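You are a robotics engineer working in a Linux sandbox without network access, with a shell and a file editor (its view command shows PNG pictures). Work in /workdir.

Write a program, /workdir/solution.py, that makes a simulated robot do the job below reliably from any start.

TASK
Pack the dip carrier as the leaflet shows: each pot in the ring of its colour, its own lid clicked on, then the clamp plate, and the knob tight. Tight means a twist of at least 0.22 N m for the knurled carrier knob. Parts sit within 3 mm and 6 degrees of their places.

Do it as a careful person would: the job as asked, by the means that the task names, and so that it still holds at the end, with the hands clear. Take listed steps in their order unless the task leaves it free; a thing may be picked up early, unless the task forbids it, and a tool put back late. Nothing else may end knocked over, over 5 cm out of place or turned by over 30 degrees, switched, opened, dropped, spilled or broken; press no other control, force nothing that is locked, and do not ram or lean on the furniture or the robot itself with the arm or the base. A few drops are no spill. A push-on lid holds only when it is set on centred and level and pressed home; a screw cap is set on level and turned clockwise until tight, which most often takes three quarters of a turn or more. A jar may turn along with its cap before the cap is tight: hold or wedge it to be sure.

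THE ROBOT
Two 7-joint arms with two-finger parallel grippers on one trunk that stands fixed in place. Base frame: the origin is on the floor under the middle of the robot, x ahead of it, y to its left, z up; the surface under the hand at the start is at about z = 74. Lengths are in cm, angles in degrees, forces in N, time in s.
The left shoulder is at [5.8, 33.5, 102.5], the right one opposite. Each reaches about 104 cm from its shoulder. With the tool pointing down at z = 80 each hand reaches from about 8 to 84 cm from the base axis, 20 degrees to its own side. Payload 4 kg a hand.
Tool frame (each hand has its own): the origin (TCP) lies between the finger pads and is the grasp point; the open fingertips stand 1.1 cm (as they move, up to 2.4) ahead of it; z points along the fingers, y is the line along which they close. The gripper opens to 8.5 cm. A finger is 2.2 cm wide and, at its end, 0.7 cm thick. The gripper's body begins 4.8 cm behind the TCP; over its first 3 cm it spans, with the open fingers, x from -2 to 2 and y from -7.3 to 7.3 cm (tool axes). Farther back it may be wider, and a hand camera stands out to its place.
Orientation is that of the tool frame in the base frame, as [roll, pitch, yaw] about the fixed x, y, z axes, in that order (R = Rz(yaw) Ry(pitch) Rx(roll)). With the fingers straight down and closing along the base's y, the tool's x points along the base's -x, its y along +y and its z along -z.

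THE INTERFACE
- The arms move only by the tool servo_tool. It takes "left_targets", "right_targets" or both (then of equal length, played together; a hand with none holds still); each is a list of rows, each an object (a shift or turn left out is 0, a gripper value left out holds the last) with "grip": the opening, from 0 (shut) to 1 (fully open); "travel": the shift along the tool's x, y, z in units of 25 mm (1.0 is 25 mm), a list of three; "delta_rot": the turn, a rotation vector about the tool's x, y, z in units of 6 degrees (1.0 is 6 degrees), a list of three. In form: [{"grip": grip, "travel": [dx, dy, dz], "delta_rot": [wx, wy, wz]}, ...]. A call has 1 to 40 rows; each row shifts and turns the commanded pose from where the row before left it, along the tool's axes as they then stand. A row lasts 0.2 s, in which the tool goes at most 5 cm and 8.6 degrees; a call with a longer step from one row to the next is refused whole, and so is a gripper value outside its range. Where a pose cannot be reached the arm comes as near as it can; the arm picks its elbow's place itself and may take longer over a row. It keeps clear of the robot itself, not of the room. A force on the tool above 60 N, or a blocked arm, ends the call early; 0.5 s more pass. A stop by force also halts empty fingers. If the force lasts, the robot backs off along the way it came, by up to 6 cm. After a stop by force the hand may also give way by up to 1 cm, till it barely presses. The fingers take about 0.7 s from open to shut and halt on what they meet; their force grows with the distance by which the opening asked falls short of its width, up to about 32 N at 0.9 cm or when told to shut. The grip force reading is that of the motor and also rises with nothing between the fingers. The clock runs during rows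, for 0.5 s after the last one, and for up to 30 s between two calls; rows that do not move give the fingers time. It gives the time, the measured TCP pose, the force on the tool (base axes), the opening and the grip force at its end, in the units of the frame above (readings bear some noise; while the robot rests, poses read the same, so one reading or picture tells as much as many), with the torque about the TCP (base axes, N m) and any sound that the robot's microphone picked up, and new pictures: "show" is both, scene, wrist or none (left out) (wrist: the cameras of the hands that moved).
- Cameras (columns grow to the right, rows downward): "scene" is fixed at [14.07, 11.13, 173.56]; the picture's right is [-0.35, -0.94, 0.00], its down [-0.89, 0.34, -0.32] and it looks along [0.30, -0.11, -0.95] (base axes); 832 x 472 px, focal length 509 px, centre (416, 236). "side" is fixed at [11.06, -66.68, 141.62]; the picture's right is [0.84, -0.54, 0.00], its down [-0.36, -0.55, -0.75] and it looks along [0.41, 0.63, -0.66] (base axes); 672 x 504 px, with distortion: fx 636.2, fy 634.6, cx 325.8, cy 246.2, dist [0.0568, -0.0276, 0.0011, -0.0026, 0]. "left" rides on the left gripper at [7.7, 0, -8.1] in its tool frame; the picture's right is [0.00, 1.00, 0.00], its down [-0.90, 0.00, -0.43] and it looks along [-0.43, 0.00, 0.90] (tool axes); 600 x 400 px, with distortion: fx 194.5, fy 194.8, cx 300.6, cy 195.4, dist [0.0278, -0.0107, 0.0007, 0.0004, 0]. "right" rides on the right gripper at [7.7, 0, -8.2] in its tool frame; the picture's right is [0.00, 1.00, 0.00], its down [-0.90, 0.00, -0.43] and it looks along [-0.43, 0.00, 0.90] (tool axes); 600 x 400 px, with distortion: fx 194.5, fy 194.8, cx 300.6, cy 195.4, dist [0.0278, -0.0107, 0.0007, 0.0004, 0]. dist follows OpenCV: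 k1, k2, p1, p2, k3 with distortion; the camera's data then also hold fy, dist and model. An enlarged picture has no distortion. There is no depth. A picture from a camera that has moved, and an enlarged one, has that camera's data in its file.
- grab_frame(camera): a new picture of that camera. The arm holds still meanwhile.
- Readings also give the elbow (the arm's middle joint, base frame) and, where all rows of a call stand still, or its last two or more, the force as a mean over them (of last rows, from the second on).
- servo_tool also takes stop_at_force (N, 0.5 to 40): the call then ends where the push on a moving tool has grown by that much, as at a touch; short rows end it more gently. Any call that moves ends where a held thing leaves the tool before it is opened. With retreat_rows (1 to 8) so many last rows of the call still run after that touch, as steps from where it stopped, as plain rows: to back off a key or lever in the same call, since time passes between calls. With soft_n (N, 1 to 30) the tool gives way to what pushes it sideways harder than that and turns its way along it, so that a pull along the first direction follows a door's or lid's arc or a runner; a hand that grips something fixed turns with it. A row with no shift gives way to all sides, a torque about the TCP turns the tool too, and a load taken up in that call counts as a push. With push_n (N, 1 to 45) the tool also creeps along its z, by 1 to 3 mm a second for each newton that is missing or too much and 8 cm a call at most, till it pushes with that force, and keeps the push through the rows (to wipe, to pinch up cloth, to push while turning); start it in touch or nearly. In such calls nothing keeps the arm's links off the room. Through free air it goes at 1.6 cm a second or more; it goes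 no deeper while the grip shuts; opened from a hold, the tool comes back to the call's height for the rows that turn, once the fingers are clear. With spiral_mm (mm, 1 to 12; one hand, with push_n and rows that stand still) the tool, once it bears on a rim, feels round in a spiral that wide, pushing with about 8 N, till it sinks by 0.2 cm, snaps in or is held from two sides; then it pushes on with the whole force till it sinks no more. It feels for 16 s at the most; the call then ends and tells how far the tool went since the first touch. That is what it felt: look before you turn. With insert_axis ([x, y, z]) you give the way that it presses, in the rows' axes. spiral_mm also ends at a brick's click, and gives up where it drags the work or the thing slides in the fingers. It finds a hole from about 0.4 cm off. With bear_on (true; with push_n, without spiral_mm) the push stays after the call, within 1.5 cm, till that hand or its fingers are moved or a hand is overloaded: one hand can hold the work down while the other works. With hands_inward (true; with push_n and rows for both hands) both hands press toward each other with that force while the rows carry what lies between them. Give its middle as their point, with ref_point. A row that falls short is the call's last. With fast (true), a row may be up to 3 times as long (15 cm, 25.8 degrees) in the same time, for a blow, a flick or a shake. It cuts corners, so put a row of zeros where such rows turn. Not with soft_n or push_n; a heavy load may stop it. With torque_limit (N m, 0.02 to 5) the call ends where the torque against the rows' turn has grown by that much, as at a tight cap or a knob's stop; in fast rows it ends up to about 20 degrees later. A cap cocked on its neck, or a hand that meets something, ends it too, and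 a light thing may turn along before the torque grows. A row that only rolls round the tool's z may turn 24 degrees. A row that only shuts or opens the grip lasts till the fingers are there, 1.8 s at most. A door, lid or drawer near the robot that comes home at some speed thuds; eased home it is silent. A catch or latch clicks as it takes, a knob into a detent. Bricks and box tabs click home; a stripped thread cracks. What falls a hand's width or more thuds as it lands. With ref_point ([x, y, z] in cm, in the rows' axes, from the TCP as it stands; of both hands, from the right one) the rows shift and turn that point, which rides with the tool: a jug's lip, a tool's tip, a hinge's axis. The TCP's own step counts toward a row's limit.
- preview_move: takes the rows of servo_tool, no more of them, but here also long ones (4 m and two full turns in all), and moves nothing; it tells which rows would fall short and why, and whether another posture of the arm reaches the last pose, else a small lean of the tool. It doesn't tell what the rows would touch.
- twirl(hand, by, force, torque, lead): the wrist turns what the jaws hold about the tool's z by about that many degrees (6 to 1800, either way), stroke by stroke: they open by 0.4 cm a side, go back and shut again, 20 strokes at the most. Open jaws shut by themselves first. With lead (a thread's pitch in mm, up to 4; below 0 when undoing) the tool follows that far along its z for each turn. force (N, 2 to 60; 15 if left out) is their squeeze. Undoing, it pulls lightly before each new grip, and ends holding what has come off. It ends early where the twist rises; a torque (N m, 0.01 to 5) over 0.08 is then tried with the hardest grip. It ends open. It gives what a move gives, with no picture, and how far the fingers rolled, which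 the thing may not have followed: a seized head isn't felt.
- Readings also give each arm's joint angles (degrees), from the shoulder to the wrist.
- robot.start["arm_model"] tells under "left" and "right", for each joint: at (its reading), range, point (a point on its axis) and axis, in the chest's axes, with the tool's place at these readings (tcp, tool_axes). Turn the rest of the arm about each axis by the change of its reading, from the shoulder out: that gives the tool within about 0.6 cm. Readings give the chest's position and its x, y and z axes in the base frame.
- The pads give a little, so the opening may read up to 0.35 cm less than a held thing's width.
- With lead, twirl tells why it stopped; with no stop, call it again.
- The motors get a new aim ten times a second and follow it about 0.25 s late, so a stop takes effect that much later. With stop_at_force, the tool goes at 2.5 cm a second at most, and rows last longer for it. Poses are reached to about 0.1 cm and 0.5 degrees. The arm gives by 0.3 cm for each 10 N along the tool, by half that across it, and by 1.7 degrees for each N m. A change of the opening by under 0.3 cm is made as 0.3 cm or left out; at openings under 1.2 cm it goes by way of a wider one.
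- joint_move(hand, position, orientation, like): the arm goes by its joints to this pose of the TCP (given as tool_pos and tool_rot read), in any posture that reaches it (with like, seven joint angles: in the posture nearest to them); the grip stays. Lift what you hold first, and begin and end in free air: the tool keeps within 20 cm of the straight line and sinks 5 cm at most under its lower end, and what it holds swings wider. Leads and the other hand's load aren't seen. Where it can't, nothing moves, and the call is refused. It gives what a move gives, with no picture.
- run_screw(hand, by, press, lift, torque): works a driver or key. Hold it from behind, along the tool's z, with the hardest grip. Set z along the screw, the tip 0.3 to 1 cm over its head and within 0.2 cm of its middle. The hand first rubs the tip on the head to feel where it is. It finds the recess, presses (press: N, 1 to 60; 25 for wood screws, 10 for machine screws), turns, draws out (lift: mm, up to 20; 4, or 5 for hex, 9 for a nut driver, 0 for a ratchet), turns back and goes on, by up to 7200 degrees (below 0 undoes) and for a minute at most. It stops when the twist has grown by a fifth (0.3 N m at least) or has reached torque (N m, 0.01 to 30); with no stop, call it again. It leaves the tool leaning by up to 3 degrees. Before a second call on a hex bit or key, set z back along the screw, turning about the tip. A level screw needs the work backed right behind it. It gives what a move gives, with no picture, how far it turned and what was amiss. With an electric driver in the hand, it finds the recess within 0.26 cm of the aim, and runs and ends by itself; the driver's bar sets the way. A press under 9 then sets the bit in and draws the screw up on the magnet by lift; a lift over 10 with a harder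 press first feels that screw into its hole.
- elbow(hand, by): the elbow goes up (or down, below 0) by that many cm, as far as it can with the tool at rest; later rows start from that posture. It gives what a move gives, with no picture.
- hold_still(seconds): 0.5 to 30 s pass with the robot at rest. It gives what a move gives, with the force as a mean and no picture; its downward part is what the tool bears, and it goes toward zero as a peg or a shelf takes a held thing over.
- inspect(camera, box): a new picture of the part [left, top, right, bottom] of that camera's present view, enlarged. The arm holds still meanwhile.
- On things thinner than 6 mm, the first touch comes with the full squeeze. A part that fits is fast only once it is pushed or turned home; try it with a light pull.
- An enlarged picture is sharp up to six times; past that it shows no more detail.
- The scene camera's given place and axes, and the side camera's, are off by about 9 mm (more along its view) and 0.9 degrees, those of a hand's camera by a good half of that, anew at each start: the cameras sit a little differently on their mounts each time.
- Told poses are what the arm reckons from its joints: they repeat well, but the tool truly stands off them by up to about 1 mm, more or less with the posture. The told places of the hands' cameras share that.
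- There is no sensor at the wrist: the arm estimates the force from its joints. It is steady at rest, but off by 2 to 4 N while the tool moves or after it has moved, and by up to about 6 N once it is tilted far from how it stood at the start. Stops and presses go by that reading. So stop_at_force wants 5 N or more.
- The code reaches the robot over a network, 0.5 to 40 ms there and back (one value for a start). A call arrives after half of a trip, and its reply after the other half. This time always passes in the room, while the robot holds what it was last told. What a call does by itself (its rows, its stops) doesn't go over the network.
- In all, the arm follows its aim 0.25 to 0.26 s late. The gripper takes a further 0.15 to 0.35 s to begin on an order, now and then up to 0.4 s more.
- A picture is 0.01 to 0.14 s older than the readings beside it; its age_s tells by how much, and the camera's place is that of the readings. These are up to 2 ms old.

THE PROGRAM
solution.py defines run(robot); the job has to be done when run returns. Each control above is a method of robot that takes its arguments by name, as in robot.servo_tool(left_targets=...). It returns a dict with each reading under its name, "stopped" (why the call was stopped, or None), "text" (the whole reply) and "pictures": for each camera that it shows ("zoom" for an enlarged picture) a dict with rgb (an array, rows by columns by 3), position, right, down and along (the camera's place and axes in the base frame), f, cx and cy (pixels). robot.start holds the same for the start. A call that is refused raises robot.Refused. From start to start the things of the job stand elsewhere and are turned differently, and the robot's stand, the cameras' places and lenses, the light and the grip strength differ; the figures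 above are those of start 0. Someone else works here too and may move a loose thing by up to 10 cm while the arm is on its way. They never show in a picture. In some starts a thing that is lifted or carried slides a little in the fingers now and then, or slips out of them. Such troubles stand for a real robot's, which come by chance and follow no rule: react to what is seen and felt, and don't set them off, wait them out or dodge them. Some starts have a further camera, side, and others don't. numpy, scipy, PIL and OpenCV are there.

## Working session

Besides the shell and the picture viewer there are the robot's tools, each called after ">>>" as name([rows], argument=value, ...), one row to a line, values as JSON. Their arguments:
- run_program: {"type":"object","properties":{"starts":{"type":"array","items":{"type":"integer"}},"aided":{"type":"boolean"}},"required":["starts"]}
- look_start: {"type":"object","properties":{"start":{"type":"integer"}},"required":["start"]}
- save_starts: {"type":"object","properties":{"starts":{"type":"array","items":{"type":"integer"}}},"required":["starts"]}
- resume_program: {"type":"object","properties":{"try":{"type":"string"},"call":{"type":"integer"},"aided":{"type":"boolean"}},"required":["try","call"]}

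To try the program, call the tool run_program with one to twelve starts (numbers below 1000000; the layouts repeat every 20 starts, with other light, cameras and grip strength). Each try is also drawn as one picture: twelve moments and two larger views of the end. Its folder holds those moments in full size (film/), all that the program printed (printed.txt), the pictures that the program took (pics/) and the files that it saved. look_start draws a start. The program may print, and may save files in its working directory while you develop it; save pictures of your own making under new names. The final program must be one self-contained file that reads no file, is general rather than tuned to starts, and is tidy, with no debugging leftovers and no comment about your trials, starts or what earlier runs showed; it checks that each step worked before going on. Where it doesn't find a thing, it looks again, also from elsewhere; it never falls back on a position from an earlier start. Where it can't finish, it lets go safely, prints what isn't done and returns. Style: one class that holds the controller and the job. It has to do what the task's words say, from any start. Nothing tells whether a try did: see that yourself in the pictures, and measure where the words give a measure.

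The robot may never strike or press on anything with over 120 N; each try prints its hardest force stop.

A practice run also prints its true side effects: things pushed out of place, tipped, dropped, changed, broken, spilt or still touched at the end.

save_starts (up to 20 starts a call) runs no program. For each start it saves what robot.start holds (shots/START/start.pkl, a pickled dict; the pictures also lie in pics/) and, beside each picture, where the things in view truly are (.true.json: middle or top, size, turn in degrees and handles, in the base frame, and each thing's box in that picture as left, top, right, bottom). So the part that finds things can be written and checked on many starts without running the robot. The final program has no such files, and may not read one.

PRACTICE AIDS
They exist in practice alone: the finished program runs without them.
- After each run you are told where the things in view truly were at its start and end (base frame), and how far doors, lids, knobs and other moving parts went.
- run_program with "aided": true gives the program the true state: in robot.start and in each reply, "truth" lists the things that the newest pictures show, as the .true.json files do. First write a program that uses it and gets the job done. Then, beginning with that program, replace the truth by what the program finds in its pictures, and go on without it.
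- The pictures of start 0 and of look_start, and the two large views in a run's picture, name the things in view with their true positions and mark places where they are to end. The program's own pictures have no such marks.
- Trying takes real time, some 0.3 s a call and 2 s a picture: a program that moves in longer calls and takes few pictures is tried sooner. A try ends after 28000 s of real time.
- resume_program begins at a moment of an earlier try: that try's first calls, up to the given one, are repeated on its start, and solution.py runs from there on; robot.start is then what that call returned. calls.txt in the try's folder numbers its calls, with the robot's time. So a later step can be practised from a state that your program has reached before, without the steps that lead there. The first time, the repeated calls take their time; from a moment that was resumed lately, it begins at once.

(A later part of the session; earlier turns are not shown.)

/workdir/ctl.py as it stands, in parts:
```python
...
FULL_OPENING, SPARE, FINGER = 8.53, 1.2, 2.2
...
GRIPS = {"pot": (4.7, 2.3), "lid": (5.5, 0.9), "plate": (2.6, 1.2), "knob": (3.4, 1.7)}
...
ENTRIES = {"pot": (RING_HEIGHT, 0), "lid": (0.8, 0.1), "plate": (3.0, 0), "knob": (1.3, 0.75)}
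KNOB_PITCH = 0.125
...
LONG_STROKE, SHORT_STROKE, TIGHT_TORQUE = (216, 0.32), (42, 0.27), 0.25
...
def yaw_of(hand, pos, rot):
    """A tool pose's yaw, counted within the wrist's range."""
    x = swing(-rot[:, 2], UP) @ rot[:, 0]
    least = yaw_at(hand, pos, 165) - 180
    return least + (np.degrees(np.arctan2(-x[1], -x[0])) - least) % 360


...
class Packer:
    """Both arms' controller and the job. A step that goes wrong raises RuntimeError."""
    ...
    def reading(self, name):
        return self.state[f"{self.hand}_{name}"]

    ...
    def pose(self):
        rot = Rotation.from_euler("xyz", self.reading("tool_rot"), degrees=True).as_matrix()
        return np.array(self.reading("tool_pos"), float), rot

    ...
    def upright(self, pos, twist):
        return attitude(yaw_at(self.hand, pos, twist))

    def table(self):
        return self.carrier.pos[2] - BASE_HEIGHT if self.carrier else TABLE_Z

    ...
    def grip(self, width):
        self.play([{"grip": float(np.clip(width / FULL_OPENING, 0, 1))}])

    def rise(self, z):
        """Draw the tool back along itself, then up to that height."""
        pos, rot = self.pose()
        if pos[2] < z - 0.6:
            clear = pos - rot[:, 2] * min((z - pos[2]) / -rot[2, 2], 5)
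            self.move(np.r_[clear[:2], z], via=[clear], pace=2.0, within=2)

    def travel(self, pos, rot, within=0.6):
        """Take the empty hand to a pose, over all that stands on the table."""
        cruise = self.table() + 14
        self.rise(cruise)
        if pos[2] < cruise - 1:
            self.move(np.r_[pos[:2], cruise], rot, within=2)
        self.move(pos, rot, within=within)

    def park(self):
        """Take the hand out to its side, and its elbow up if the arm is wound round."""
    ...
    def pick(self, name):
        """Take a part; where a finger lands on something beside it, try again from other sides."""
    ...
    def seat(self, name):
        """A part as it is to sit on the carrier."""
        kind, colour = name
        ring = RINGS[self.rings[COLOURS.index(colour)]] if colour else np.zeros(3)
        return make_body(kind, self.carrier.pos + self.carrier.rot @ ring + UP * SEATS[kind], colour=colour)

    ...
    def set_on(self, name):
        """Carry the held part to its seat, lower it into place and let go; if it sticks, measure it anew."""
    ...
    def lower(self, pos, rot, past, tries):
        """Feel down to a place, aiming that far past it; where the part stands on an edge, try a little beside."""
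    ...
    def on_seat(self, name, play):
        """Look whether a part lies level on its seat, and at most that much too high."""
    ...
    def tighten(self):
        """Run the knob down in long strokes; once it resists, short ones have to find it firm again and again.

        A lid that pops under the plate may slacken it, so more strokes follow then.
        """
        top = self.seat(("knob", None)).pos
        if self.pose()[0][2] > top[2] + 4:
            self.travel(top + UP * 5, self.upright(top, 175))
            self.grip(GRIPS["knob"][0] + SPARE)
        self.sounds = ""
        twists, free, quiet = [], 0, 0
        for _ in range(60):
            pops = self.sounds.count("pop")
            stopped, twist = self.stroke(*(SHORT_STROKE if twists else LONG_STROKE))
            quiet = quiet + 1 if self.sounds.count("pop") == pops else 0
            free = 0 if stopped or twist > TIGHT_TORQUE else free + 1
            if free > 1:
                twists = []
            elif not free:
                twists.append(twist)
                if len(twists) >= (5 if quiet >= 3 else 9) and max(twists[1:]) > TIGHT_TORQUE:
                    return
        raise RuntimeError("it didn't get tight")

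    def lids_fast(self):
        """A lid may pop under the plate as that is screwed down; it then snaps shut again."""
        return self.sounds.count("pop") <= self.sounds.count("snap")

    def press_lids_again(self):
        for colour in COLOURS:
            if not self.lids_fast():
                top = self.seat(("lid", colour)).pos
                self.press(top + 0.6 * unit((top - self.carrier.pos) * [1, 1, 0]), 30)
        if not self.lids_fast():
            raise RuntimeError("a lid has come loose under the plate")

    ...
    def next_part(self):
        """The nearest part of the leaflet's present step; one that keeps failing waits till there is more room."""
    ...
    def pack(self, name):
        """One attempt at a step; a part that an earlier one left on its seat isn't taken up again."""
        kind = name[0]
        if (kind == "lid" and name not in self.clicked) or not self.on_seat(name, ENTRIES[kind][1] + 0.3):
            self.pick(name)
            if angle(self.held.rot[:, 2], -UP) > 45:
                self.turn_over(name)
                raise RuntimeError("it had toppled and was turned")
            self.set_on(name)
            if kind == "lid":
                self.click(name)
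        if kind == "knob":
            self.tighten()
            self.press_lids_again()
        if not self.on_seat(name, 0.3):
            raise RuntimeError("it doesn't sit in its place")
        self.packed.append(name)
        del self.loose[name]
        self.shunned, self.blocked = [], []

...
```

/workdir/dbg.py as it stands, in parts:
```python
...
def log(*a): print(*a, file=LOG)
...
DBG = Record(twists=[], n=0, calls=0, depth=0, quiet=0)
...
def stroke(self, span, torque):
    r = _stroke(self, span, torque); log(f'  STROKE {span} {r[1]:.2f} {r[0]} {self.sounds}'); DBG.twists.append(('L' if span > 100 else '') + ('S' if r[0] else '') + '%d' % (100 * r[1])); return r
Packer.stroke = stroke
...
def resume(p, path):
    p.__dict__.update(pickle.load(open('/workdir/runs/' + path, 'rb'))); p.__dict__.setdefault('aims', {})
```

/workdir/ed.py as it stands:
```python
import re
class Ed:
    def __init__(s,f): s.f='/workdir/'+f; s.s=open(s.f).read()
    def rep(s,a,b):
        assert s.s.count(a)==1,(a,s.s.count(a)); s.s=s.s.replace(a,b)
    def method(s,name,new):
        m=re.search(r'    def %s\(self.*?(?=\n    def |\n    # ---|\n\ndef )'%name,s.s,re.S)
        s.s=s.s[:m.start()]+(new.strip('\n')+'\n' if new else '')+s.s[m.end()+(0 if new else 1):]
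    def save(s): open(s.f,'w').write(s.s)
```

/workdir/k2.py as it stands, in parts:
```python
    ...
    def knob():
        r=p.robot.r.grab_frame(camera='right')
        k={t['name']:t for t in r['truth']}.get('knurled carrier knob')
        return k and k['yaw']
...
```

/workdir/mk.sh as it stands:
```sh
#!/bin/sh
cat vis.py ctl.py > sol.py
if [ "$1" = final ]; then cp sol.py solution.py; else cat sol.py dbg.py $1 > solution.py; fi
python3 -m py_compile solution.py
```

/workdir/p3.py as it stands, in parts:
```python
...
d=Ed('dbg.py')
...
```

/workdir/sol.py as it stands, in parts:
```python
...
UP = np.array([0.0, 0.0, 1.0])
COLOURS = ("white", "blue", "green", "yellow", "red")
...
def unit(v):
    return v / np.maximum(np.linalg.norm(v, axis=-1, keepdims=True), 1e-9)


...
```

```bash
cd /workdir && cp ctl.py ctl_v6.py && python3 - <<'E'
from ed import Ed
e=Ed('ctl.py')
e.rep('''        if self.pose()[0][2] > top[2] + 4:
            self.travel(top + UP * 5, self.upright(top, 175))
            self.grip(GRIPS["knob"][0] + SPARE)
        self.sounds = ""
''','''        if np.linalg.norm(self.pose()[0] - top) > 4:
            self.travel(top + UP * 5, self.upright(top, 175))
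            self.grip(GRIPS["knob"][0] + SPARE)
''')
e.method('lids_fast','')
e.method('press_lids_again','''
    def clamp(self):
        """Tighten the knob, and see to it that the lids stay fast.

        A lid may pop under the plate and snap shut again. Where a snap is missing, all are pressed beside the
        plate; a lid that snaps then has sunk, and the knob is tightened anew.
        """
        for _ in range(3):
            self.tighten()
            snaps = self.sounds.count("snap")
            if self.sounds.count("pop") <= snaps:
                return
            for colour in COLOURS:
                top = self.seat(("lid", colour)).pos
                self.press(top + 0.6 * unit((top - self.carrier.pos) * [1, 1, 0]), 30)
            sunk, self.sounds = self.sounds.count("snap") > snaps, ""
            if not sunk:
                return
        raise RuntimeError("a lid keeps coming loose under the plate")
''')
e.rep('''            self.tighten()
            self.press_lids_again()
''','''            self.clamp()
''')
e.save()
E
sed -i 's/press_lids_again/clamp/' dbg.py; diff ctl_v6.py ctl.py
cat > k28.py <<'E'
def MAIN(p):
    # a lid (the last one) is set on but not clicked; plate and knob follow; a pop without a snap is pretended
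    resume(p,'060_start823412/state253.pkl'); p.aims={}
    R=p.robot.r
    name=p.next_part(); print(name)
    p.pick(name); p.set_on(name); p.clicked.append(name); p.rise(p.table()+14); p.packed.append(name); del p.loose[name]
    def rep(a):
        T={}
        for cam in ('scene',p.hand): T.update({t['name']:t for t in R.grab_frame(camera=cam)['truth']})
        print(a,[(n[0],t['centre'][2],t['tilt'],t['yaw']) for n,t in sorted(T.items()) if n.endswith('dip lid') or 'plate' in n or 'knob' in n],p.sounds)
    rep('unclicked')
    p.pack(('plate',None)); rep('plate')
    name=('knob',None); p.pick(name); p.set_on(name); p.sounds='pop'
    _t=p.tighten; _p=p.press
    def tighten(): _t(); rep('tight')
    def press(*a): h=_p(*a); print('press %.2f'%h,p.sounds); return h
    p.tighten=tighten; p.press=press
    p.clamp(); rep('end'); print(p.on_seat(name,0.3)); p.park()
E
./mk.sh k28.py; grep -n "^> pack" runs/060_start823412/log.txt
```

```text
609c609
<         if self.pose()[0][2] > top[2] + 4:
---
>         if np.linalg.norm(self.pose()[0] - top) > 4:
612d611
<         self.sounds = ""
627,633c626,637
<     def lids_fast(self):
<         """A lid may pop under the plate as that is screwed down; it then snaps shut again."""
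<         return self.sounds.count("pop") <= self.sounds.count("snap")
< 
<     def press_lids_again(self):
<         for colour in COLOURS:
<             if not self.lids_fast():
---
>     def clamp(self):
>         """Tighten the knob, and see to it that the lids stay fast.
> 
>         A lid may pop under the plate and snap shut again. Where a snap is missing, all are pressed beside the
>         plate; a lid that snaps then has sunk, and the knob is tightened anew.
>         """
>         for _ in range(3):
>             self.tighten()
>             snaps = self.sounds.count("snap")
>             if self.sounds.count("pop") <= snaps:
>                 return
>             for colour in COLOURS:
636,637c640,643
<         if not self.lids_fast():
<             raise RuntimeError("a lid has come loose under the plate")
---
>             sunk, self.sounds = self.sounds.count("snap") > snaps, ""
>             if not sunk:
>                 return
>         raise RuntimeError("a lid keeps coming loose under the plate")
673,674c679
<             self.tighten()
<             self.press_lids_again()
---
>             self.clamp()
84:> pack ('pot', 'yellow') (after call 58)
115:> pack ('pot', 'green') (after call 76)
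146:> pack ('pot', 'red') (after call 94)
179:> pack ('pot', 'blue') (after call 114)
210:> pack ('pot', 'white') (after call 132)
243:> pack ('lid', 'yellow') (after call 152)
281:> pack ('lid', 'red') (after call 177)
320:> pack ('lid', 'blue') (after call 203)
358:> pack ('lid', 'green') (after call 228)
396:> pack ('lid', 'white') (after call 253)
435:> pack ('plate', None) (after call 279)
469:> pack ('knob', None) (after call 300)
675:> pack ('knob', None) (after call 468)
```

>>> resume_program(try="060_start823412", call=253, aided=true)

```text
start 823412: the program ran to its end; ended at 761 s after 175 calls; force stops 0; side effects: none; picture: runs/063_start823412/film.png
truly, at the start (base frame, cm): slate dip carrier middle [41.4, -3.9, 78.5], turned -88.0 degrees; red dip pot middle [29.6, -21.6, 76.8], turned 0.0 degrees; yellow dip pot middle [40.8, 14.0, 76.8], turned 90.0 degrees; green dip pot middle [32.2, 13.0, 76.8], turned -53.0 degrees; blue dip pot middle [38.9, -29.6, 76.8], turned -42.0 degrees; white dip pot middle [35.0, 25.8, 76.8], turned 8.0 degrees; clamp plate middle [51.6, -23.5, 75.6], turned 90.0 degrees; red dip lid middle [49.8, 14.0, 75.3], turned 90.0 degrees; yellow dip lid middle [41.0, -19.6, 75.3], turned 73.0 degrees; green dip lid middle [49.8, 23.0, 75.3], turned 90.0 degrees; blue dip lid middle [42.2, 22.0, 75.3], turned 7.0 degrees; white dip lid middle [49.1, -34.4, 75.3], turned 73.0 degrees; knurled carrier knob middle [28.1, -38.6, 76.0], turned -8.0 degrees; dip lid board middle [42.8, -29.0, 74.4], turned -90.0 degrees; dip pot board middle [42.8, 21.0, 74.4], turned -90.0 degrees; dip carrier leaflet middle [70.9, -6.1, 87.3], turned -86.0 degrees
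truly, at the end (base frame, cm): slate dip carrier middle [41.4, -3.9, 78.5], turned -88.0 degrees; red dip pot middle [34.7, -4.2, 77.6], turned 48.0 degrees; yellow dip pot middle [39.6, -10.3, 77.6], turned 69.0 degrees; green dip pot middle [47.1, -7.7, 77.6], turned -73.0 degrees; blue dip pot middle [46.8, 0.2, 77.6], turned -51.0 degrees; white dip pot middle [39.1, 2.6, 77.6], turned 52.0 degrees; clamp plate middle [41.5, -3.8, 80.7], turned 117.0 degrees; red dip lid middle [34.7, -4.2, 79.4], turned 43.0 degrees; yellow dip lid middle [39.6, -10.3, 79.3], turned 82.0 degrees; green dip lid middle [47.1, -7.7, 79.4], turned 100.0 degrees; blue dip lid middle [46.8, 0.2, 79.4], turned -9.0 degrees; white dip lid middle [39.1, 2.5, 79.3], turned 151.0 degrees; knurled carrier knob middle [41.4, -3.9, 82.8], turned -41.0 degrees; dip lid board middle [42.8, -29.0, 74.4], turned -90.0 degrees; dip pot board middle [42.8, 21.0, 74.4], turned -90.0 degrees; tea towel middle [71.7, 46.9, 76.2], its own corners [[73.0, 60.5, 74.1], [65.9, 46.3, 74.1], [79.4, 35.5, 74.1], [73.9, 43.9, 79.4]], 19% lying open
('lid', 'white')
unclicked [('b', 79.4, 0, -9.0), ('c', 75.6, 0, 90.0), ('g', 79.4, 0, 100.0), ('k', 76.0, 0, -8.0), ('r', 79.4, 0, 43.0), ('w', 79.5, 0, 151.0), ('y', 79.4, 0, 82.0)] 
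plate [('b', 79.4, 0, -9.0), ('c', 80.8, 1, 117.0), ('g', 79.4, 0, 100.0), ('k', 76.0, 0, -8.0), ('r', 79.4, 0, 43.0), ('w', 79.5, 1, 151.0), ('y', 79.4, 0, 82.0)] 
tight [('b', 79.4, 1, -9.0), ('c', 80.7, 0, 117.0), ('g', 79.4, 0, 100.0), ('k', 82.8, 0, -41.0), ('r', 79.4, 0, 43.0), ('w', 79.3, 0, 151.0), ('y', 79.3, 0, 82.0)] popsnappopsnappopsnap
end [('b', 79.4, 1, -9.0), ('c', 80.7, 0, 117.0), ('g', 79.4, 0, 100.0), ('k', 82.8, 0, -41.0), ('r', 79.4, 0, 43.0), ('w', 79.3, 0, 151.0), ('y', 79.3, 0, 82.0)] popsnappopsnappopsnap
True
twists L1 L3 L12 L8 L3 L-6 L-7 L0 L-7 L7 LS10 S21 6 5 LS28 S61 S58 S48 S31 pops 3 3 calls 167 pics 11 sim 761.4 real 733
```

```bash
cd /workdir && cat > k29.py <<'E'
def MAIN(p):
    resume(p,'060_start823412/state253.pkl'); p.aims={}
    R=p.robot.r
    def rep(a):
        T={}
        for cam in ('scene',p.hand): T.update({t['name']:t for t in R.grab_frame(camera=cam)['truth']})
        print(a,[(n[0],t['centre'][2],t['tilt'],t['yaw']) for n,t in sorted(T.items()) if n.endswith('dip lid') or 'plate' in n or 'knob' in n],p.sounds)
    name=p.next_part()
    p.pick(name); p.set_on(name); p.clicked.append(name); p.rise(p.table()+14); p.packed.append(name); del p.loose[name]
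    p.pack(('plate',None))
    name=('knob',None); p.pick(name); p.set_on(name); p.sounds='pop'; rep('set')
    _t=p.tighten; _p=p.press; n=[0]
    def tighten():
        # the first round is left out, so that the loose lid is still loose when the lids are pressed
        if n[0]: _t(); rep('tight'); p.sounds+='pop'
        else: p.rise(p.table()+15)
        n[0]+=1
    def press(*a): h=_p(*a); print('press %.2f'%h,p.sounds); return h
    p.tighten=tighten; p.press=press
    p.clamp(); rep('end'); print(p.on_seat(name,0.3)); p.park()
E
./mk.sh k29.py
```

```text
(no output)
```

>>> resume_program(try="060_start823412", call=253, aided=true)

```text
start 823412: the program ran to its end; ended at 993 s after 304 calls; force stops 0; side effects: none; picture: runs/064_start823412/film.png
truly, at the start (base frame, cm): slate dip carrier middle [41.4, -3.9, 78.5], turned -88.0 degrees; red dip pot middle [29.6, -21.6, 76.8], turned 0.0 degrees; yellow dip pot middle [40.8, 14.0, 76.8], turned 90.0 degrees; green dip pot middle [32.2, 13.0, 76.8], turned -53.0 degrees; blue dip pot middle [38.9, -29.6, 76.8], turned -42.0 degrees; white dip pot middle [35.0, 25.8, 76.8], turned 8.0 degrees; clamp plate middle [51.6, -23.5, 75.6], turned 90.0 degrees; red dip lid middle [49.8, 14.0, 75.3], turned 90.0 degrees; yellow dip lid middle [41.0, -19.6, 75.3], turned 73.0 degrees; green dip lid middle [49.8, 23.0, 75.3], turned 90.0 degrees; blue dip lid middle [42.2, 22.0, 75.3], turned 7.0 degrees; white dip lid middle [49.1, -34.4, 75.3], turned 73.0 degrees; knurled carrier knob middle [28.1, -38.6, 76.0], turned -8.0 degrees; dip lid board middle [42.8, -29.0, 74.4], turned -90.0 degrees; dip pot board middle [42.8, 21.0, 74.4], turned -90.0 degrees; dip carrier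 leaflet middle [70.9, -6.1, 87.3], turned -86.0 degrees
truly, at the end (base frame, cm): slate dip carrier middle [41.4, -3.9, 78.5], turned -88.0 degrees; red dip pot middle [34.7, -4.1, 77.6], turned 48.0 degrees; yellow dip pot middle [39.7, -10.4, 77.6], turned 70.0 degrees; green dip pot middle [47.2, -7.6, 77.6], turned -73.0 degrees; blue dip pot middle [46.9, 0.3, 77.6], turned -51.0 degrees; white dip pot middle [39.1, 2.6, 77.6], turned 52.0 degrees; clamp plate middle [41.5, -3.8, 80.7], turned 105.0 degrees; red dip lid middle [34.7, -4.1, 79.3], turned 43.0 degrees; yellow dip lid middle [39.7, -10.3, 79.3], turned 83.0 degrees; green dip lid middle [47.2, -7.6, 79.3], turned 100.0 degrees; blue dip lid middle [46.9, 0.3, 79.3], turned -9.0 degrees; white dip lid middle [39.1, 2.6, 79.3], turned 151.0 degrees; knurled carrier knob middle [41.4, -3.9, 82.8], turned -111.0 degrees; dip lid board middle [42.8, -29.0, 74.4], turned -90.0 degrees; dip pot board middle [42.8, 21.0, 74.4], turned -90.0 degrees; dip carrier leaflet middle [70.9, -6.1, 87.3], turned -86.0 degrees
set [('b', 79.4, 0, -9.0), ('c', 80.8, 1, 105.0), ('g', 79.4, 0, 100.0), ('k', 83.6, 0, 5.0), ('r', 79.4, 0, 43.0), ('w', 79.5, 1, 151.0), ('y', 79.4, 0, 82.0)] pop
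press -0.08 popsnap
press -0.07 popsnap
press -0.09 popsnap
press -0.09 popsnap
press -0.07 popsnap
tight [('b', 79.3, 0, -9.0), ('c', 80.7, 0, 105.0), ('g', 79.3, 0, 100.0), ('k', 82.8, 0, -108.0), ('r', 79.3, 0, 43.0), ('w', 79.4, 1, 151.0), ('y', 79.4, 0, 82.0)] pop, popsnapsnap
press -0.09 pop, popsnapsnappop
press -0.10 pop, popsnapsnappoppopsnap
press -0.11 pop, popsnapsnappoppopsnap
press -0.09 pop, popsnapsnappoppopsnap
press -0.11 pop, popsnapsnappoppopsnap
tight [('b', 79.3, 0, -9.0), ('c', 80.7, 0, 105.0), ('g', 79.3, 0, 100.0), ('k', 82.8, 0, -112.0), ('r', 79.3, 0, 43.0), ('w', 79.3, 0, 150.0), ('y', 79.3, 0, 83.0)] 
press -0.10 pop
press -0.10 poppopsnap
press -0.10 poppopsnap
press -0.10 poppopsnap
press -0.10 poppopsnap
Traceback (most recent call last):
  File "solution.py", line 1310, in run
    try: MAIN(p)
         ~~~~^^^
  File "solution.py", line 1335, in MAIN
    p.clamp(); rep('end'); print(p.on_seat(name,0.3)); p.park()
    ~~~~~~~^^
  File "solution.py", line 1284, in g
    try: return f(self, *a, **k)
                ~^^^^^^^^^^^^^^^
  File "solution.py", line 1173, in clamp
    raise RuntimeError("a lid keeps coming loose under the plate")
RuntimeError: a lid keeps coming loose under the plate

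twists L10 L-3 L4 L-7 L-4 L11 L5 L3 L-5 L11 LS12 S6 S5 S22 S22 S64 S48 S56 LS67 S27 S38 S35 S28 pops 0 0 calls 298 pics 10 sim 992.9 real 940
```

```bash
cd /workdir && python3 - <<'E'
from ed import Ed
e=Ed('ctl.py')
e.method('clamp','''
    def snaps_missing(self):
        """A lid may pop under the plate and snap shut again; gives by how many the pops heard are ahead."""
        return self.sounds.count("pop") - self.sounds.count("snap")

    def clamp(self):
        """Tighten the knob. Where a snap is missing, press all lids; if one was loose, tighten the knob anew."""
        for _ in range(3):
            self.tighten()
            missing = self.snaps_missing()
            if missing <= 0:
                return
            for colour in COLOURS:
                top = self.seat(("lid", colour)).pos
                self.press(top + 0.6 * unit((top - self.carrier.pos) * [1, 1, 0]), 30)
            if self.snaps_missing() == missing:
                return
        raise RuntimeError("a lid keeps coming loose under the plate")
''')
e.save()
E
./mk.sh k29.py; sed -n '/def stroke/,/# -* the job/p' ctl.py
```

```text
    def stroke(self, span, torque):
        """Turn the knob clockwise and let go; gives whether the torque stopped it, and the twist it then bore.

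        The torque reading shifts as the arm moves, so the twist is its drop as the jaws open.
        """
        width = GRIPS["knob"][0]
        pos = self.seat(("knob", None)).pos + UP * (tip_reach(width) - GRIPS["knob"][1])
        middle = yaw_at(self.hand, pos, 175)
        self.move(pos + UP * KNOB_PITCH * span / 360, attitude(middle + span / 2), pace=1.0, within=0.25)
        self.grip(0)
        if abs(self.width() - width) > 0.4:
            raise RuntimeError("the fingers didn't get hold of it")
        stopped = self.play(self.rows_to([pos], attitude(middle - span / 2 + 12)), torque_limit=torque)
        self.play(self.rows_to([pos], turn(UP * -12) @ self.aim()[1]) + [STILL] * 2)
        held = self.reading("moment")[2]
        self.grip(width + SPARE)
        return bool(stopped), held - self.reading("moment")[2]

    def tighten(self):
        """Run the knob down in long strokes; once it resists, short ones have to find it firm again and again.

        A lid that pops under the plate may slacken it, so more strokes follow then.
        """
        top = self.seat(("knob", None)).pos
        if np.linalg.norm(self.pose()[0] - top) > 4:
            self.travel(top + UP * 5, self.upright(top, 175))
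            self.grip(GRIPS["knob"][0] + SPARE)
        twists, free, quiet = [], 0, 0
        for _ in range(60):
            pops = self.sounds.count("pop")
            stopped, twist = self.stroke(*(SHORT_STROKE if twists else LONG_STROKE))
            quiet = quiet + 1 if self.sounds.count("pop") == pops else 0
            free = 0 if stopped or twist > TIGHT_TORQUE else free + 1
            if free > 1:
                twists = []
            elif not free:
                twists.append(twist)
                if len(twists) >= (5 if quiet >= 3 else 9) and max(twists[1:]) > TIGHT_TORQUE:
                    return
        raise RuntimeError("it didn't get tight")

    def snaps_missing(self):
        """A lid may pop under the plate and snap shut again; gives by how many the pops heard are ahead."""
        return self.sounds.count("pop") - self.sounds.count("snap")

    def clamp(self):
        """Tighten the knob. Where a snap is missing, press all lids; if one was loose, tighten the knob anew."""
        for _ in range(3):
            self.tighten()
            missing = self.snaps_missing()
            if missing <= 0:
                return
            for colour in COLOURS:
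                top = self.seat(("lid", colour)).pos
                self.press(top + 0.6 * unit((top - self.carrier.pos) * [1, 1, 0]), 30)
            if self.snaps_missing() == missing:
                return
        raise RuntimeError("a lid keeps coming loose under the plate")

    # ------------------------------------------------------------ the job
```

>>> resume_program(try="060_start823412", call=253, aided=true)

```text
start 823412: the program ran to its end; ended at 885 s after 236 calls; force stops 0; side effects: none; picture: runs/065_start823412/film.png
truly, at the start (base frame, cm): slate dip carrier middle [41.4, -3.9, 78.5], turned -88.0 degrees; red dip pot middle [29.6, -21.6, 76.8], turned 0.0 degrees; yellow dip pot middle [40.8, 14.0, 76.8], turned 90.0 degrees; green dip pot middle [32.2, 13.0, 76.8], turned -53.0 degrees; blue dip pot middle [38.9, -29.6, 76.8], turned -42.0 degrees; white dip pot middle [35.0, 25.8, 76.8], turned 8.0 degrees; clamp plate middle [51.6, -23.5, 75.6], turned 90.0 degrees; red dip lid middle [49.8, 14.0, 75.3], turned 90.0 degrees; yellow dip lid middle [41.0, -19.6, 75.3], turned 73.0 degrees; green dip lid middle [49.8, 23.0, 75.3], turned 90.0 degrees; blue dip lid middle [42.2, 22.0, 75.3], turned 7.0 degrees; white dip lid middle [49.1, -34.4, 75.3], turned 73.0 degrees; knurled carrier knob middle [28.1, -38.6, 76.0], turned -8.0 degrees; dip lid board middle [42.8, -29.0, 74.4], turned -90.0 degrees; dip pot board middle [42.8, 21.0, 74.4], turned -90.0 degrees; dip carrier leaflet middle [70.9, -6.1, 87.3], turned -86.0 degrees
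truly, at the end (base frame, cm): slate dip carrier middle [41.4, -3.9, 78.5], turned -88.0 degrees; red dip pot middle [34.7, -4.1, 77.6], turned 48.0 degrees; yellow dip pot middle [39.6, -10.3, 77.6], turned 69.0 degrees; green dip pot middle [47.2, -7.6, 77.6], turned -73.0 degrees; blue dip pot middle [46.9, 0.3, 77.6], turned -51.0 degrees; white dip pot middle [39.2, 2.5, 77.6], turned 52.0 degrees; clamp plate middle [41.5, -3.8, 80.7], turned 123.0 degrees; red dip lid middle [34.8, -4.1, 79.3], turned 43.0 degrees; yellow dip lid middle [39.6, -10.3, 79.3], turned 82.0 degrees; green dip lid middle [47.2, -7.6, 79.4], turned 100.0 degrees; blue dip lid middle [46.9, 0.3, 79.3], turned -9.0 degrees; white dip lid middle [39.2, 2.5, 79.4], turned 82.0 degrees; knurled carrier knob middle [41.4, -3.9, 82.8], turned -82.0 degrees; dip lid board middle [42.8, -29.0, 74.4], turned -90.0 degrees; dip pot board middle [42.8, 21.0, 74.4], turned -90.0 degrees; tea towel middle [71.7, 46.9, 76.2], its own corners [[73.0, 60.5, 74.1], [65.9, 46.3, 74.1], [79.4, 35.5, 74.1], [73.9, 43.9, 79.4]], 19% lying open
set [('b', 79.4, 0, -9.0), ('c', 80.8, 1, 123.0), ('g', 79.4, 0, 100.0), ('k', 83.6, 0, 3.0), ('r', 79.4, 0, 43.0), ('w', 79.5, 1, 82.0), ('y', 79.4, 0, 82.0)] pop
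press -0.09 popsnap
press -0.07 popsnap
press -0.09 popsnap
press -0.09 popsnap
press -0.07 popsnap
tight [('b', 79.3, 0, -9.0), ('c', 80.7, 0, 123.0), ('g', 79.4, 0, 100.0), ('k', 82.8, 0, -83.0), ('r', 79.3, 0, 43.0), ('w', 79.4, 0, 82.0), ('y', 79.3, 0, 82.0)] popsnappopsnappopsnap
press -0.08 popsnappopsnappopsnappop
press -0.11 popsnappopsnappopsnappop
press -0.08 popsnappopsnappopsnappop
press -0.10 popsnappopsnappopsnappop
press -0.09 popsnappopsnappopsnappop
end [('b', 79.3, 0, -9.0), ('c', 80.7, 0, 123.0), ('g', 79.4, 0, 100.0), ('k', 82.8, 0, -82.0), ('r', 79.3, 0, 43.0), ('w', 79.4, 0, 82.0), ('y', 79.3, 0, 82.0)] popsnappopsnappopsnappop
True
twists L2 L3 L3 L12 L1 L1 L3 L0 L4 L1 LS8 28 S23 S-1 S8 S11 S0 pops 4 3 calls 230 pics 11 sim 884.8 real 614
```

```bash
cd /workdir && ./mk.sh final; python3 - <<'E'
import glob,re,numpy as np
seqs=[]
for f in sorted(glob.glob('runs/0*/log.txt')):
    run=f.split('/')[1]
    t=open(f).read()
    if '> tighten' not in t: continue
    part=t.split('> tighten')[1]
    s=[(int(a),float(b),c=='True') for a,b,c in re.findall(r'STROKE (\d+) (-?[\d.]+) (True|False)',part)]
    if s and {x[0] for x in s}<= {216,42} and len(s)>10: seqs.append((run,s))
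print(len(seqs))
FL=[];FS=[];TS=[]
for run,s in seqs:
    last=max(i for i,x in enumerate(s) if x[0]==216)
    FL+=[x for x in s[:last] if x[0]==216]; FS+=[x for x in s[:last] if x[0]==42]; TS+=s[last+1:]
    print(run,' '.join(('L' if a>100 else '')+('S' if c else '')+'%d'%(100*b) for a,b,c in s))
for n,X in (('free long',FL),('free short',FS),('tight short',TS)):
    v=np.array([x[1] for x in X]); st=np.array([x[2] for x in X])
    print(n,len(X),'mean %.2f sd %.2f'%(v.mean(),v.std()),'stopped %.2f'%st.mean(),'>0.25 %.2f'%(v>0.25).mean(),'either %.2f'%(st|(v>.25)).mean())
E
```

```text
33
019_start120 L6 L1 L2 L-7 L0 L7 L-16 L10 L5 L-5 LS20 S14 25 LS11 S25 S8 S45 S18 S25 S21
019_start121 L4 L-4 L-12 L6 LS0 -1 L2 L-7 L1 L-1 L3 LS3 S27 S28 S30 S14 S28 S39 S34 S28 S28
019_start122 L17 L17 L5 L4 L-4 LS-4 0 L-24 L9 L-1 L9 LS25 S17 S30 S34 S51 S38 S36 S-1
019_start123 L6 L1 L-4 L4 L9 L4 L-21 L-5 L13 L1 LS12 30 LS23 S44 S42 S28
019_start124 L6 L6 L-16 L14 L0 L20 L-5 L6 L-8 L7 LS-13 S38 S68 S32
019_start125 L0 L0 L3 L0 L6 L4 L-2 L-1 L-3 L4 LS41 S28 S19 S10 S33 S16 S25 S28
019_start126 L4 L4 L7 LS0 7 L3 L9 L-4 L9 LS-5 2 L2 L17 LS52 S33 S40 S30 S16 S26
019_start137 L-3 L3 L0 L-1 L3 L0 L-2 L3 L1 L1 L-1 LS28 S24 S39 S39
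019_start17 L-12 L9 L2 L11 L-3 L-1 L7 L-17 L8 L-2 LS28 S43 S28 S20
019_start3 L1 L3 L-5 L6 L1 L3 L4 L0 L0 L5 LS3 S32 S27 S67 S17 S72 S53 S56 S37 S27
019_start6 L12 L1 L2 L9 L7 L-6 L3 L4 L12 L18 LS25 S28 S9 S28 S9 S43 S22
022_start15 L7 L1 LS0 7 L4 L7 L5 L5 L-1 L-1 L10 LS27 S36 S37 S4 S-3 S11 S32 S3 S-17 S10 S-5 S20 S8 S-12 S15 S20 S22 S1 S-2 S8 S16 S9 S15 S19 S21 S2 S13 S9 S11 S7 S16 S-1 19 LS21
022_start2 L8 L-10 L-12 L6 L-12 L14 L1 L9 LS3 -2 L4 LS3 S28 46 LS24 S25 S13 S44
022_start5 L0 L-4 L4 L21 L-4 L-11 L13 L20 L11 L25 LS24 S22 S47 S12 S25 S19
022_start9 L11 LS-1 3 LS1 6 LS18 -10 L12 LS2 7 LS0 -20 LS-8 -16 L-1 L1 L-2 L5 LS3 S42 S34 S6 S44
023_start201 L15 LS11 1 L6 L7 L0 L5 L5 L6 L5 L5 LS20 S32 S42 S62 S48 S33 S28
023_start203 L3 L0 L0 L0 L6 L1 L2 L1 L2 L2 LS17 S53 S34 S14 S30
023_start205 LS5 1 L11 L-8 L6 L-6 L1 L-17 L9 L-2 L5 LS36 S19 S59 S18 S47 S15
023_start206 L-1 L13 L-3 L1 L0 L2 L-2 L14 L2 L2 LS-5 S31 S37 S19 S30
023_start208 L7 L4 L-5 L-5 L-11 L-12 L1 L-3 L-14 L4 LS22 S3 S56 S27 S51 S26
023_start210 L7 L-4 L1 L5 L16 L5 L-6 L14 L3 L-4 LS17 S28 S25 S46 S25 S38 S48
023_start211 L-1 L2 L9 L-8 L1 L1 L-3 L-2 L1 L2 LS23 S31 S38 S32 23 LS16 24 LS-4 S18 S13 26 LS33 7 LS-14 S-16 S16 -20 LS18 -12 L46 LS8 S-1 31 LS31 S-1 S33 S24 16 LS23 S32 S16 S32
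023_start214 LS0 -10 L5 L9 L0 L1 L3 L-3 LS-2 -6 L-8 L8 LS15 S21 S20 S23 S24 S44 S27 S33 S10
023_start217 L2 L-3 L-21 L-2 L3 L-11 L7 L6 L-6 L15 LS28 11 LS39 S-1 -12 LS34 S21 S31 S8 S21 S-10 S0 5 LS21 S11 S-9 13 LS-21 S-28 S10 19 LS13 S6 S-19 -21 LS8 S16 S28 S4 -5 LS-21 S20 S-41 S25 S32
023_start219 L0 L10 L16 L11 L-2 L14 L8 L14 L1 L10 LS4 S21 S19 S17 S10 S26 S13 S26 S41
050_start203 L3 L0 L1 L-4 L2 L2 L-2 L-4 L0 L-9 LS35 S45 S34 S26 S36
050_start217 LS1 -1 -3 LS-4 9 30 S15 S5 21 -15 L6 L1 L8 L1 L4 L-2 L6 LS33 S34 S37 S8 S-9 S23 S27
050_start302 L-1 L15 L-14 L-3 L6 L1 L3 L-5 L3 L15 LS20 S20 S13 S15 S27 S18 S18
050_start70006 L6 L-18 L-9 L-6 L5 L-13 L-9 LS-8 S-1 S1 -3 -1 LS19 2 -12 L8 LS4 S20 S13 S17 S26
060_start823412 L3 L4 L-5 L1 L0 L-3 L3 L14 L3 L-4 LS30 S25 45 S37 S9 S51 S65 S49 S28
063_start823412 L1 L3 L12 L8 L3 L-7 L-7 L0 L-7 L7 LS10 S21 6 5 LS28 S61 S57 S48 S31
064_start823412 L10 L-3 L4 L-7 L-4 L11 L5 L4 L-5 L11 LS12 S6 S5 S22 S22 S65 S48 S56
065_start823412 L2 L3 L3 L12 L1 L2 L3 L0 L4 L2 LS8 28 S23 S-1 S8 S11 S-1
free long 354 mean 0.03 sd 0.09 stopped 0.11 >0.25 0.02 either 0.12
free short 112 mean 0.08 sd 0.15 stopped 0.58 >0.25 0.13 either 0.62
tight short 171 mean 0.29 sd 0.16 stopped 0.99 >0.25 0.59 either 1.00
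```

```bash
cd /workdir && python3 - <<'E'
from ed import Ed
e=Ed('ctl.py')
e.rep('''        self.sounds = ""
        self.hand = "right"
''','''        self.sounds, self.screwed = "", 0.0
        self.hand = "right"
''')
e.rep('''            self.sounds = ""
            if self.lower(''','''            self.sounds, self.screwed = "", 0.0
            if self.lower(''')
e.rep('''        held = self.reading("moment")[2]
''','''        self.screwed += KNOB_PITCH * (middle + span / 2 - yaw_of(self.hand, *self.pose())) / 360
        held = self.reading("moment")[2]
''')
e.rep('''        """Run the knob down in long strokes; once it resists, short ones have to find it firm again and again.

        A lid that pops under the plate may slacken it, so more strokes follow then.
''','''        """Run the knob down its whole thread in long strokes; then short ones have to find it firm again and again.

        A lid that pops under the plate may slacken it, so more strokes follow then.
''')
e.rep('''            free = 0 if stopped or twist > TIGHT_TORQUE else free + 1
''','''            firm = self.screwed > ENTRIES["knob"][1] and (stopped or twist > TIGHT_TORQUE)
            free = 0 if firm else free + 1
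''')
e.save()
E
sed -i "s/{r\[0\]} {self.sounds}/{r[0]} {self.screwed:.3f} {self.sounds}/" dbg.py
cat > k30.py <<'E'
_stroke2=Packer.stroke
def _k(self):
    T={t['name']:t for t in self.robot.r.grab_frame(camera=self.hand).get('truth',[])}
    return T['knurled carrier knob']['yaw']
def stroke(self,span,torque):
    if not DBG.twists: DBG.yaw=_k(self); DBG.total=0
    r=_stroke2(self,span,torque); y=_k(self); DBG.total+=(DBG.yaw-y+60)%360-60; DBG.yaw=y
    DBG.twists[-1]+='(%d/%d)'%(DBG.total-2160,self.screwed/KNOB_PITCH*360-2160); return r
Packer.stroke=stroke
E
./mk.sh k30.py; diff ctl_v6.py ctl.py | grep '^>' | awk 'length>122'
```

```text
(no output)
```

>>> run_program(starts=[217,70006,9,211], aided=true)

```text
start 217: the program ran to its end; ended at 797 s after 455 calls; force stops 0; side effects: none; picture: runs/066_start217/film.png
truly, at the start (base frame, cm): slate dip carrier middle [47.8, -4.0, 78.5], turned -90.0 degrees; red dip pot middle [31.7, -23.4, 76.5], turned -27.0 degrees; yellow dip pot middle [44.4, 14.0, 76.8], turned -125.0 degrees; green dip pot middle [36.2, 13.9, 76.8], turned 89.0 degrees; blue dip pot middle [48.5, -34.8, 76.8], turned 36.0 degrees; white dip pot middle [36.3, 22.9, 76.8], turned 89.0 degrees; clamp plate middle [56.8, -24.5, 75.6], turned 88.0 degrees; red dip lid middle [54.2, 13.6, 75.3], turned 89.0 degrees; yellow dip lid middle [45.2, -22.6, 75.3], turned 88.0 degrees; green dip lid middle [54.3, 22.6, 75.3], turned 89.0 degrees; blue dip lid middle [46.4, 24.3, 75.3], turned 58.0 degrees; white dip lid middle [52.2, -42.6, 75.3], turned -5.0 degrees; knurled carrier knob middle [38.6, -39.5, 76.0], turned -73.0 degrees; dip pot board middle [47.3, 20.7, 74.4], turned -91.0 degrees; dip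 lid board middle [47.8, -29.7, 74.4], turned -92.0 degrees
truly, at the end (base frame, cm): slate dip carrier middle [47.8, -4.0, 78.5], turned -90.0 degrees; red dip pot middle [41.0, -4.1, 77.6], turned -50.0 degrees; yellow dip pot middle [45.8, -10.4, 77.6], turned -146.0 degrees; green dip pot middle [53.4, -8.0, 77.6], turned 69.0 degrees; blue dip pot middle [53.4, 0.0, 77.6], turned -20.0 degrees; white dip pot middle [45.8, 2.5, 77.6], turned 76.0 degrees; clamp plate middle [47.8, -3.9, 80.7], turned 114.0 degrees; red dip lid middle [41.0, -4.1, 79.3], turned 37.0 degrees; yellow dip lid middle [45.8, -10.4, 79.3], turned 103.0 degrees; green dip lid middle [53.4, -8.0, 79.3], turned 78.0 degrees; blue dip lid middle [53.4, -0.1, 79.3], turned 37.0 degrees; white dip lid middle [45.8, 2.5, 79.4], turned 17.0 degrees; knurled carrier knob middle [47.8, -4.0, 82.8], turned -119.0 degrees; dip lid board middle [47.8, -29.7, 74.4], turned -92.0 degrees; dip pot board middle [47.3, 20.7, 74.4], turned -91.0 degrees
the carrier is packed
twists L-3(-1946/-1943) LS1(-1912/-1909) L3(-1696/-1693) L-3(-1486/-1476) L0(-1272/-1260) L5(-1076/-1043) L-18(-860/-827) L-17(-644/-611) L-15(-427/-394) L2(-211/-178) L3(4/37) LS19(49/90) S26(75/115) S11(84/130) S63(93/144) S26(94/167) S61(95/183) S22(95/200) S36(97/229) pops 5 5 calls 435 pics 72 sim 796.6 real 853

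start 70006: the program ran to its end; ended at 771 s after 439 calls; force stops 0; side effects: none; picture: runs/066_start70006/film.png
truly, at the start (base frame, cm): slate dip carrier middle [45.9, -3.6, 78.5], turned -92.0 degrees; red dip pot middle [31.6, -20.0, 76.5], turned -78.0 degrees; yellow dip pot middle [45.6, 15.5, 76.8], turned 92.0 degrees; green dip pot middle [36.6, 15.1, 76.8], turned 92.0 degrees; blue dip pot middle [51.3, -33.0, 76.8], turned -179.0 degrees; white dip pot middle [36.2, 24.1, 76.8], turned 92.0 degrees; clamp plate middle [56.6, -23.5, 75.6], turned 90.0 degrees; red dip lid middle [54.6, 15.9, 75.3], turned 92.0 degrees; yellow dip lid middle [61.5, -34.3, 75.3], turned -89.0 degrees; green dip lid middle [54.2, 24.9, 75.3], turned 92.0 degrees; blue dip lid middle [43.3, 23.6, 75.3], turned -160.0 degrees; white dip lid middle [43.6, -34.7, 75.3], turned -87.0 degrees; knurled carrier knob middle [56.8, -40.4, 76.0], turned -1.0 degrees; dip pot board middle [47.3, 22.6, 74.4], turned -88.0 degrees; dip carrier leaflet middle [76.8, 1.4, 87.3], turned -85.0 degrees; dip lid board middle [47.8, -29.0, 74.4], turned -90.0 degrees
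truly, at the end (base frame, cm): slate dip carrier middle [51.5, -3.4, 78.5], turned -94.0 degrees; red dip pot middle [44.8, -2.9, 77.6], turned -115.0 degrees; yellow dip pot middle [49.0, -9.6, 77.6], turned 72.0 degrees; green dip pot middle [56.8, -7.8, 77.6], turned 67.0 degrees; blue dip pot middle [57.4, 0.1, 77.6], turned 172.0 degrees; white dip pot middle [50.0, 3.3, 77.6], turned 153.0 degrees; clamp plate middle [51.5, -3.3, 80.7], turned 118.0 degrees; red dip lid middle [44.8, -2.9, 79.3], turned 69.0 degrees; yellow dip lid middle [49.0, -9.6, 79.4], turned -53.0 degrees; green dip lid middle [56.8, -7.8, 79.3], turned 100.0 degrees; blue dip lid middle [57.4, 0.1, 79.4], turned 175.0 degrees; white dip lid middle [50.0, 3.2, 79.3], turned -16.0 degrees; knurled carrier knob middle [51.5, -3.4, 82.8], turned -45.0 degrees; dip lid board middle [47.8, -29.0, 74.4], turned -90.0 degrees; dip pot board middle [47.3, 22.6, 74.4], turned -88.0 degrees
the carrier is packed
twists L6(-1943/-1943) L3(-1727/-1727) L-1(-1511/-1511) L3(-1294/-1295) LS1(-1301/-1254) L-10(-1084/-1038) L7(-868/-822) L0(-651/-605) L0(-436/-389) L14(-220/-173) L-20(-4/43) LS24(69/114) S46(89/143) S24(90/155) S37(91/167) S12(91/179) pops 0 0 calls 422 pics 71 sim 771.1 real 799

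start 9: the program ran to its end; ended at 768 s after 430 calls; force stops 0; side effects: none; picture: runs/066_start9/film.png
truly, at the start (base frame, cm): slate dip carrier middle [47.1, -4.0, 78.5], turned 1.0 degrees; red dip pot middle [28.1, -21.9, 76.8], turned -63.0 degrees; yellow dip pot middle [34.4, 18.5, 76.8], turned 76.0 degrees; green dip pot middle [32.0, 10.8, 76.8], turned -83.0 degrees; blue dip pot middle [48.4, -34.6, 76.8], turned -62.0 degrees; white dip pot middle [31.7, 26.3, 76.8], turned -170.0 degrees; clamp plate middle [51.6, -23.8, 75.6], turned 88.0 degrees; red dip lid middle [50.0, 14.8, 75.3], turned 93.0 degrees; yellow dip lid middle [40.1, -21.9, 75.3], turned 88.0 degrees; green dip lid middle [49.7, 23.8, 75.3], turned 93.0 degrees; blue dip lid middle [41.0, 26.4, 75.3], turned -71.0 degrees; white dip lid middle [25.9, -31.4, 75.0], turned 165.0 degrees; knurled carrier knob middle [42.1, -42.6, 75.5], turned -170.0 degrees; dip lid board middle [42.7, -29.0, 74.4], turned -92.0 degrees; dip pot board middle [42.7, 21.5, 74.4], turned -87.0 degrees; dip carrier leaflet middle [73.9, -2.5, 87.3], turned -81.0 degrees
truly, at the end (base frame, cm): slate dip carrier middle [47.1, -4.0, 78.5], turned 0.0 degrees; red dip pot middle [47.2, -10.8, 77.6], turned -97.0 degrees; yellow dip pot middle [53.7, -6.0, 77.6], turned 124.0 degrees; green dip pot middle [51.1, 1.5, 77.6], turned -76.0 degrees; blue dip pot middle [43.1, 1.5, 77.6], turned -18.0 degrees; white dip pot middle [40.8, -6.1, 77.6], turned 150.0 degrees; clamp plate middle [47.1, -3.9, 80.7], turned 112.0 degrees; red dip lid middle [47.2, -10.8, 79.4], turned 68.0 degrees; yellow dip lid middle [53.7, -6.0, 79.3], turned 130.0 degrees; green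 dip lid middle [51.1, 1.5, 79.3], turned 82.0 degrees; blue dip lid middle [43.1, 1.5, 79.4], turned -125.0 degrees; white dip lid middle [40.8, -6.1, 79.3], turned -73.0 degrees; knurled carrier knob middle [47.1, -4.0, 82.8], turned 151.0 degrees; dip lid board middle [42.7, -29.0, 74.4], turned -92.0 degrees; dip pot board middle [42.7, 21.5, 74.4], turned -87.0 degrees; tea towel middle [71.7, 46.9, 76.2], its own corners [[73.0, 60.5, 74.1], [65.9, 46.3, 74.1], [79.4, 35.5, 74.1], [73.9, 43.9, 79.4]], 19% lying open
the carrier is packed
twists L0(-1944/-1943) L3(-1728/-1726) L1(-1511/-1510) L-4(-1294/-1293) L-3(-1080/-1077) L-4(-865/-860) L6(-649/-644) L0(-432/-427) L-3(-215/-211) L3(-2/5) LS14(36/47) S-6(56/66) S31(70/90) S50(87/103) S13(88/129) S22(92/153) S4(92/166) pops 2 2 calls 412 pics 66 sim 767.7 real 805

start 211: the program ran to its end; ended at 751 s after 431 calls; force stops 0; side effects: none; picture: runs/066_start211/film.png
truly, at the start (base frame, cm): slate dip carrier middle [54.2, 5.9, 78.5], turned -91.0 degrees; red dip pot middle [39.0, -10.6, 76.8], turned -25.0 degrees; yellow dip pot middle [52.7, 21.7, 76.8], turned -104.0 degrees; green dip pot middle [41.8, 24.0, 76.8], turned 90.0 degrees; blue dip pot middle [62.9, -31.5, 76.8], turned 19.0 degrees; white dip pot middle [43.4, 31.1, 76.8], turned 109.0 degrees; clamp plate middle [61.8, -14.5, 75.6], turned 90.0 degrees; red dip lid middle [60.1, 21.5, 75.3], turned -177.0 degrees; yellow dip lid middle [51.0, -11.0, 75.3], turned -25.0 degrees; green dip lid middle [60.2, 31.6, 75.3], turned 76.0 degrees; blue dip lid middle [51.8, 36.3, 75.3], turned -53.0 degrees; white dip lid middle [42.0, -28.5, 75.3], turned 66.0 degrees; knurled carrier knob middle [41.6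, -20.0, 76.0], turned 81.0 degrees; dip pot board middle [52.8, 31.0, 74.4], turned -90.0 degrees; dip lid board middle [52.9, -19.9, 74.4], turned -90.0 degrees; dip carrier leaflet middle [83.0, 15.9, 87.3], turned -99.0 degrees
truly, at the end (base frame, cm): slate dip carrier middle [54.2, 5.9, 78.5], turned -91.0 degrees; red dip pot middle [47.4, 6.1, 77.6], turned -16.0 degrees; yellow dip pot middle [52.0, -0.4, 77.6], turned -121.0 degrees; green dip pot middle [59.6, 1.7, 77.6], turned 50.0 degrees; blue dip pot middle [59.9, 9.7, 77.6], turned -44.0 degrees; white dip pot middle [52.3, 12.5, 77.6], turned 88.0 degrees; clamp plate middle [54.2, 6.0, 80.7], turned 110.0 degrees; red dip lid middle [47.5, 6.1, 79.4], turned 162.0 degrees; yellow dip lid middle [52.0, -0.4, 79.3], turned -15.0 degrees; green dip lid middle [59.6, 1.7, 79.4], turned 29.0 degrees; blue dip lid middle [59.8, 9.7, 79.3], turned -79.0 degrees; white dip lid middle [52.3, 12.4, 79.3], turned 127.0 degrees; knurled carrier knob middle [54.2, 5.9, 82.8], turned 5.0 degrees; dip pot board middle [52.8, 31.0, 74.4], turned -90.0 degrees; dip lid board middle [52.9, -19.9, 74.4], turned -90.0 degrees
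the carrier is packed
twists L10(-1944/-1943) L5(-1728/-1727) L-3(-1511/-1511) L5(-1295/-1295) L5(-1080/-1079) L6(-864/-862) L0(-648/-646) L0(-431/-430) L3(-215/-213) L12(1/2) LS24(77/87) S51(86/99) S21(95/118) S10(95/130) S1(94/143) pops 0 0 calls 415 pics 72 sim 751.0 real 776
```

```bash
cd /workdir && ./mk.sh final && cp solution.py final_v3.py && diff final_v2.py solution.py; awk 'length>120' solution.py | wc -l; python3 -m pyflakes solution.py 2>&1 | head; wc -l solution.py
```

```text
615c615
<         self.sounds = ""
---
>         self.sounds, self.screwed = "", 0.0
1029c1029
<             self.sounds = ""
---
>             self.sounds, self.screwed = "", 0.0
1128a1129
>         self.screwed += KNOB_PITCH * (middle + span / 2 - yaw_of(self.hand, *self.pose())) / 360
1134c1135
<         """Run the knob down in long strokes; once it resists, short ones have to find it firm again and again.
---
>         """Run the knob down its whole thread in long strokes; then short ones have to find it firm again and again.
1139c1140
<         if self.pose()[0][2] > top[2] + 4:
---
>         if np.linalg.norm(self.pose()[0] - top) > 4:
1142d1142
<         self.sounds = ""
1148c1148,1149
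<             free = 0 if stopped or twist > TIGHT_TORQUE else free + 1
---
>             firm = self.screwed > ENTRIES["knob"][1] and (stopped or twist > TIGHT_TORQUE)
>             free = 0 if firm else free + 1
1157,1163c1158,1169
<     def lids_fast(self):
<         """A lid may pop under the plate as that is screwed down; it then snaps shut again."""
<         return self.sounds.count("pop") <= self.sounds.count("snap")
< 
<     def press_lids_again(self):
<         for colour in COLOURS:
<             if not self.lids_fast():
---
>     def snaps_missing(self):
>         """A lid may pop under the plate and snap shut again; gives by how many the pops heard are ahead."""
>         return self.sounds.count("pop") - self.sounds.count("snap")
> 
>     def clamp(self):
>         """Tighten the knob. Where a snap is missing, press all lids; if one was loose, tighten the knob anew."""
>         for _ in range(3):
>             self.tighten()
>             missing = self.snaps_missing()
>             if missing <= 0:
>                 return
>             for colour in COLOURS:
1166,1167c1172,1174
<         if not self.lids_fast():
<             raise RuntimeError("a lid has come loose under the plate")
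---
>             if self.snaps_missing() == missing:
>                 return
>         raise RuntimeError("a lid keeps coming loose under the plate")
1203,1204c1210
<             self.tighten()
<             self.press_lids_again()
---
>             self.clamp()
0
python3.13: No module named pyflakes
1242 solution.py
```

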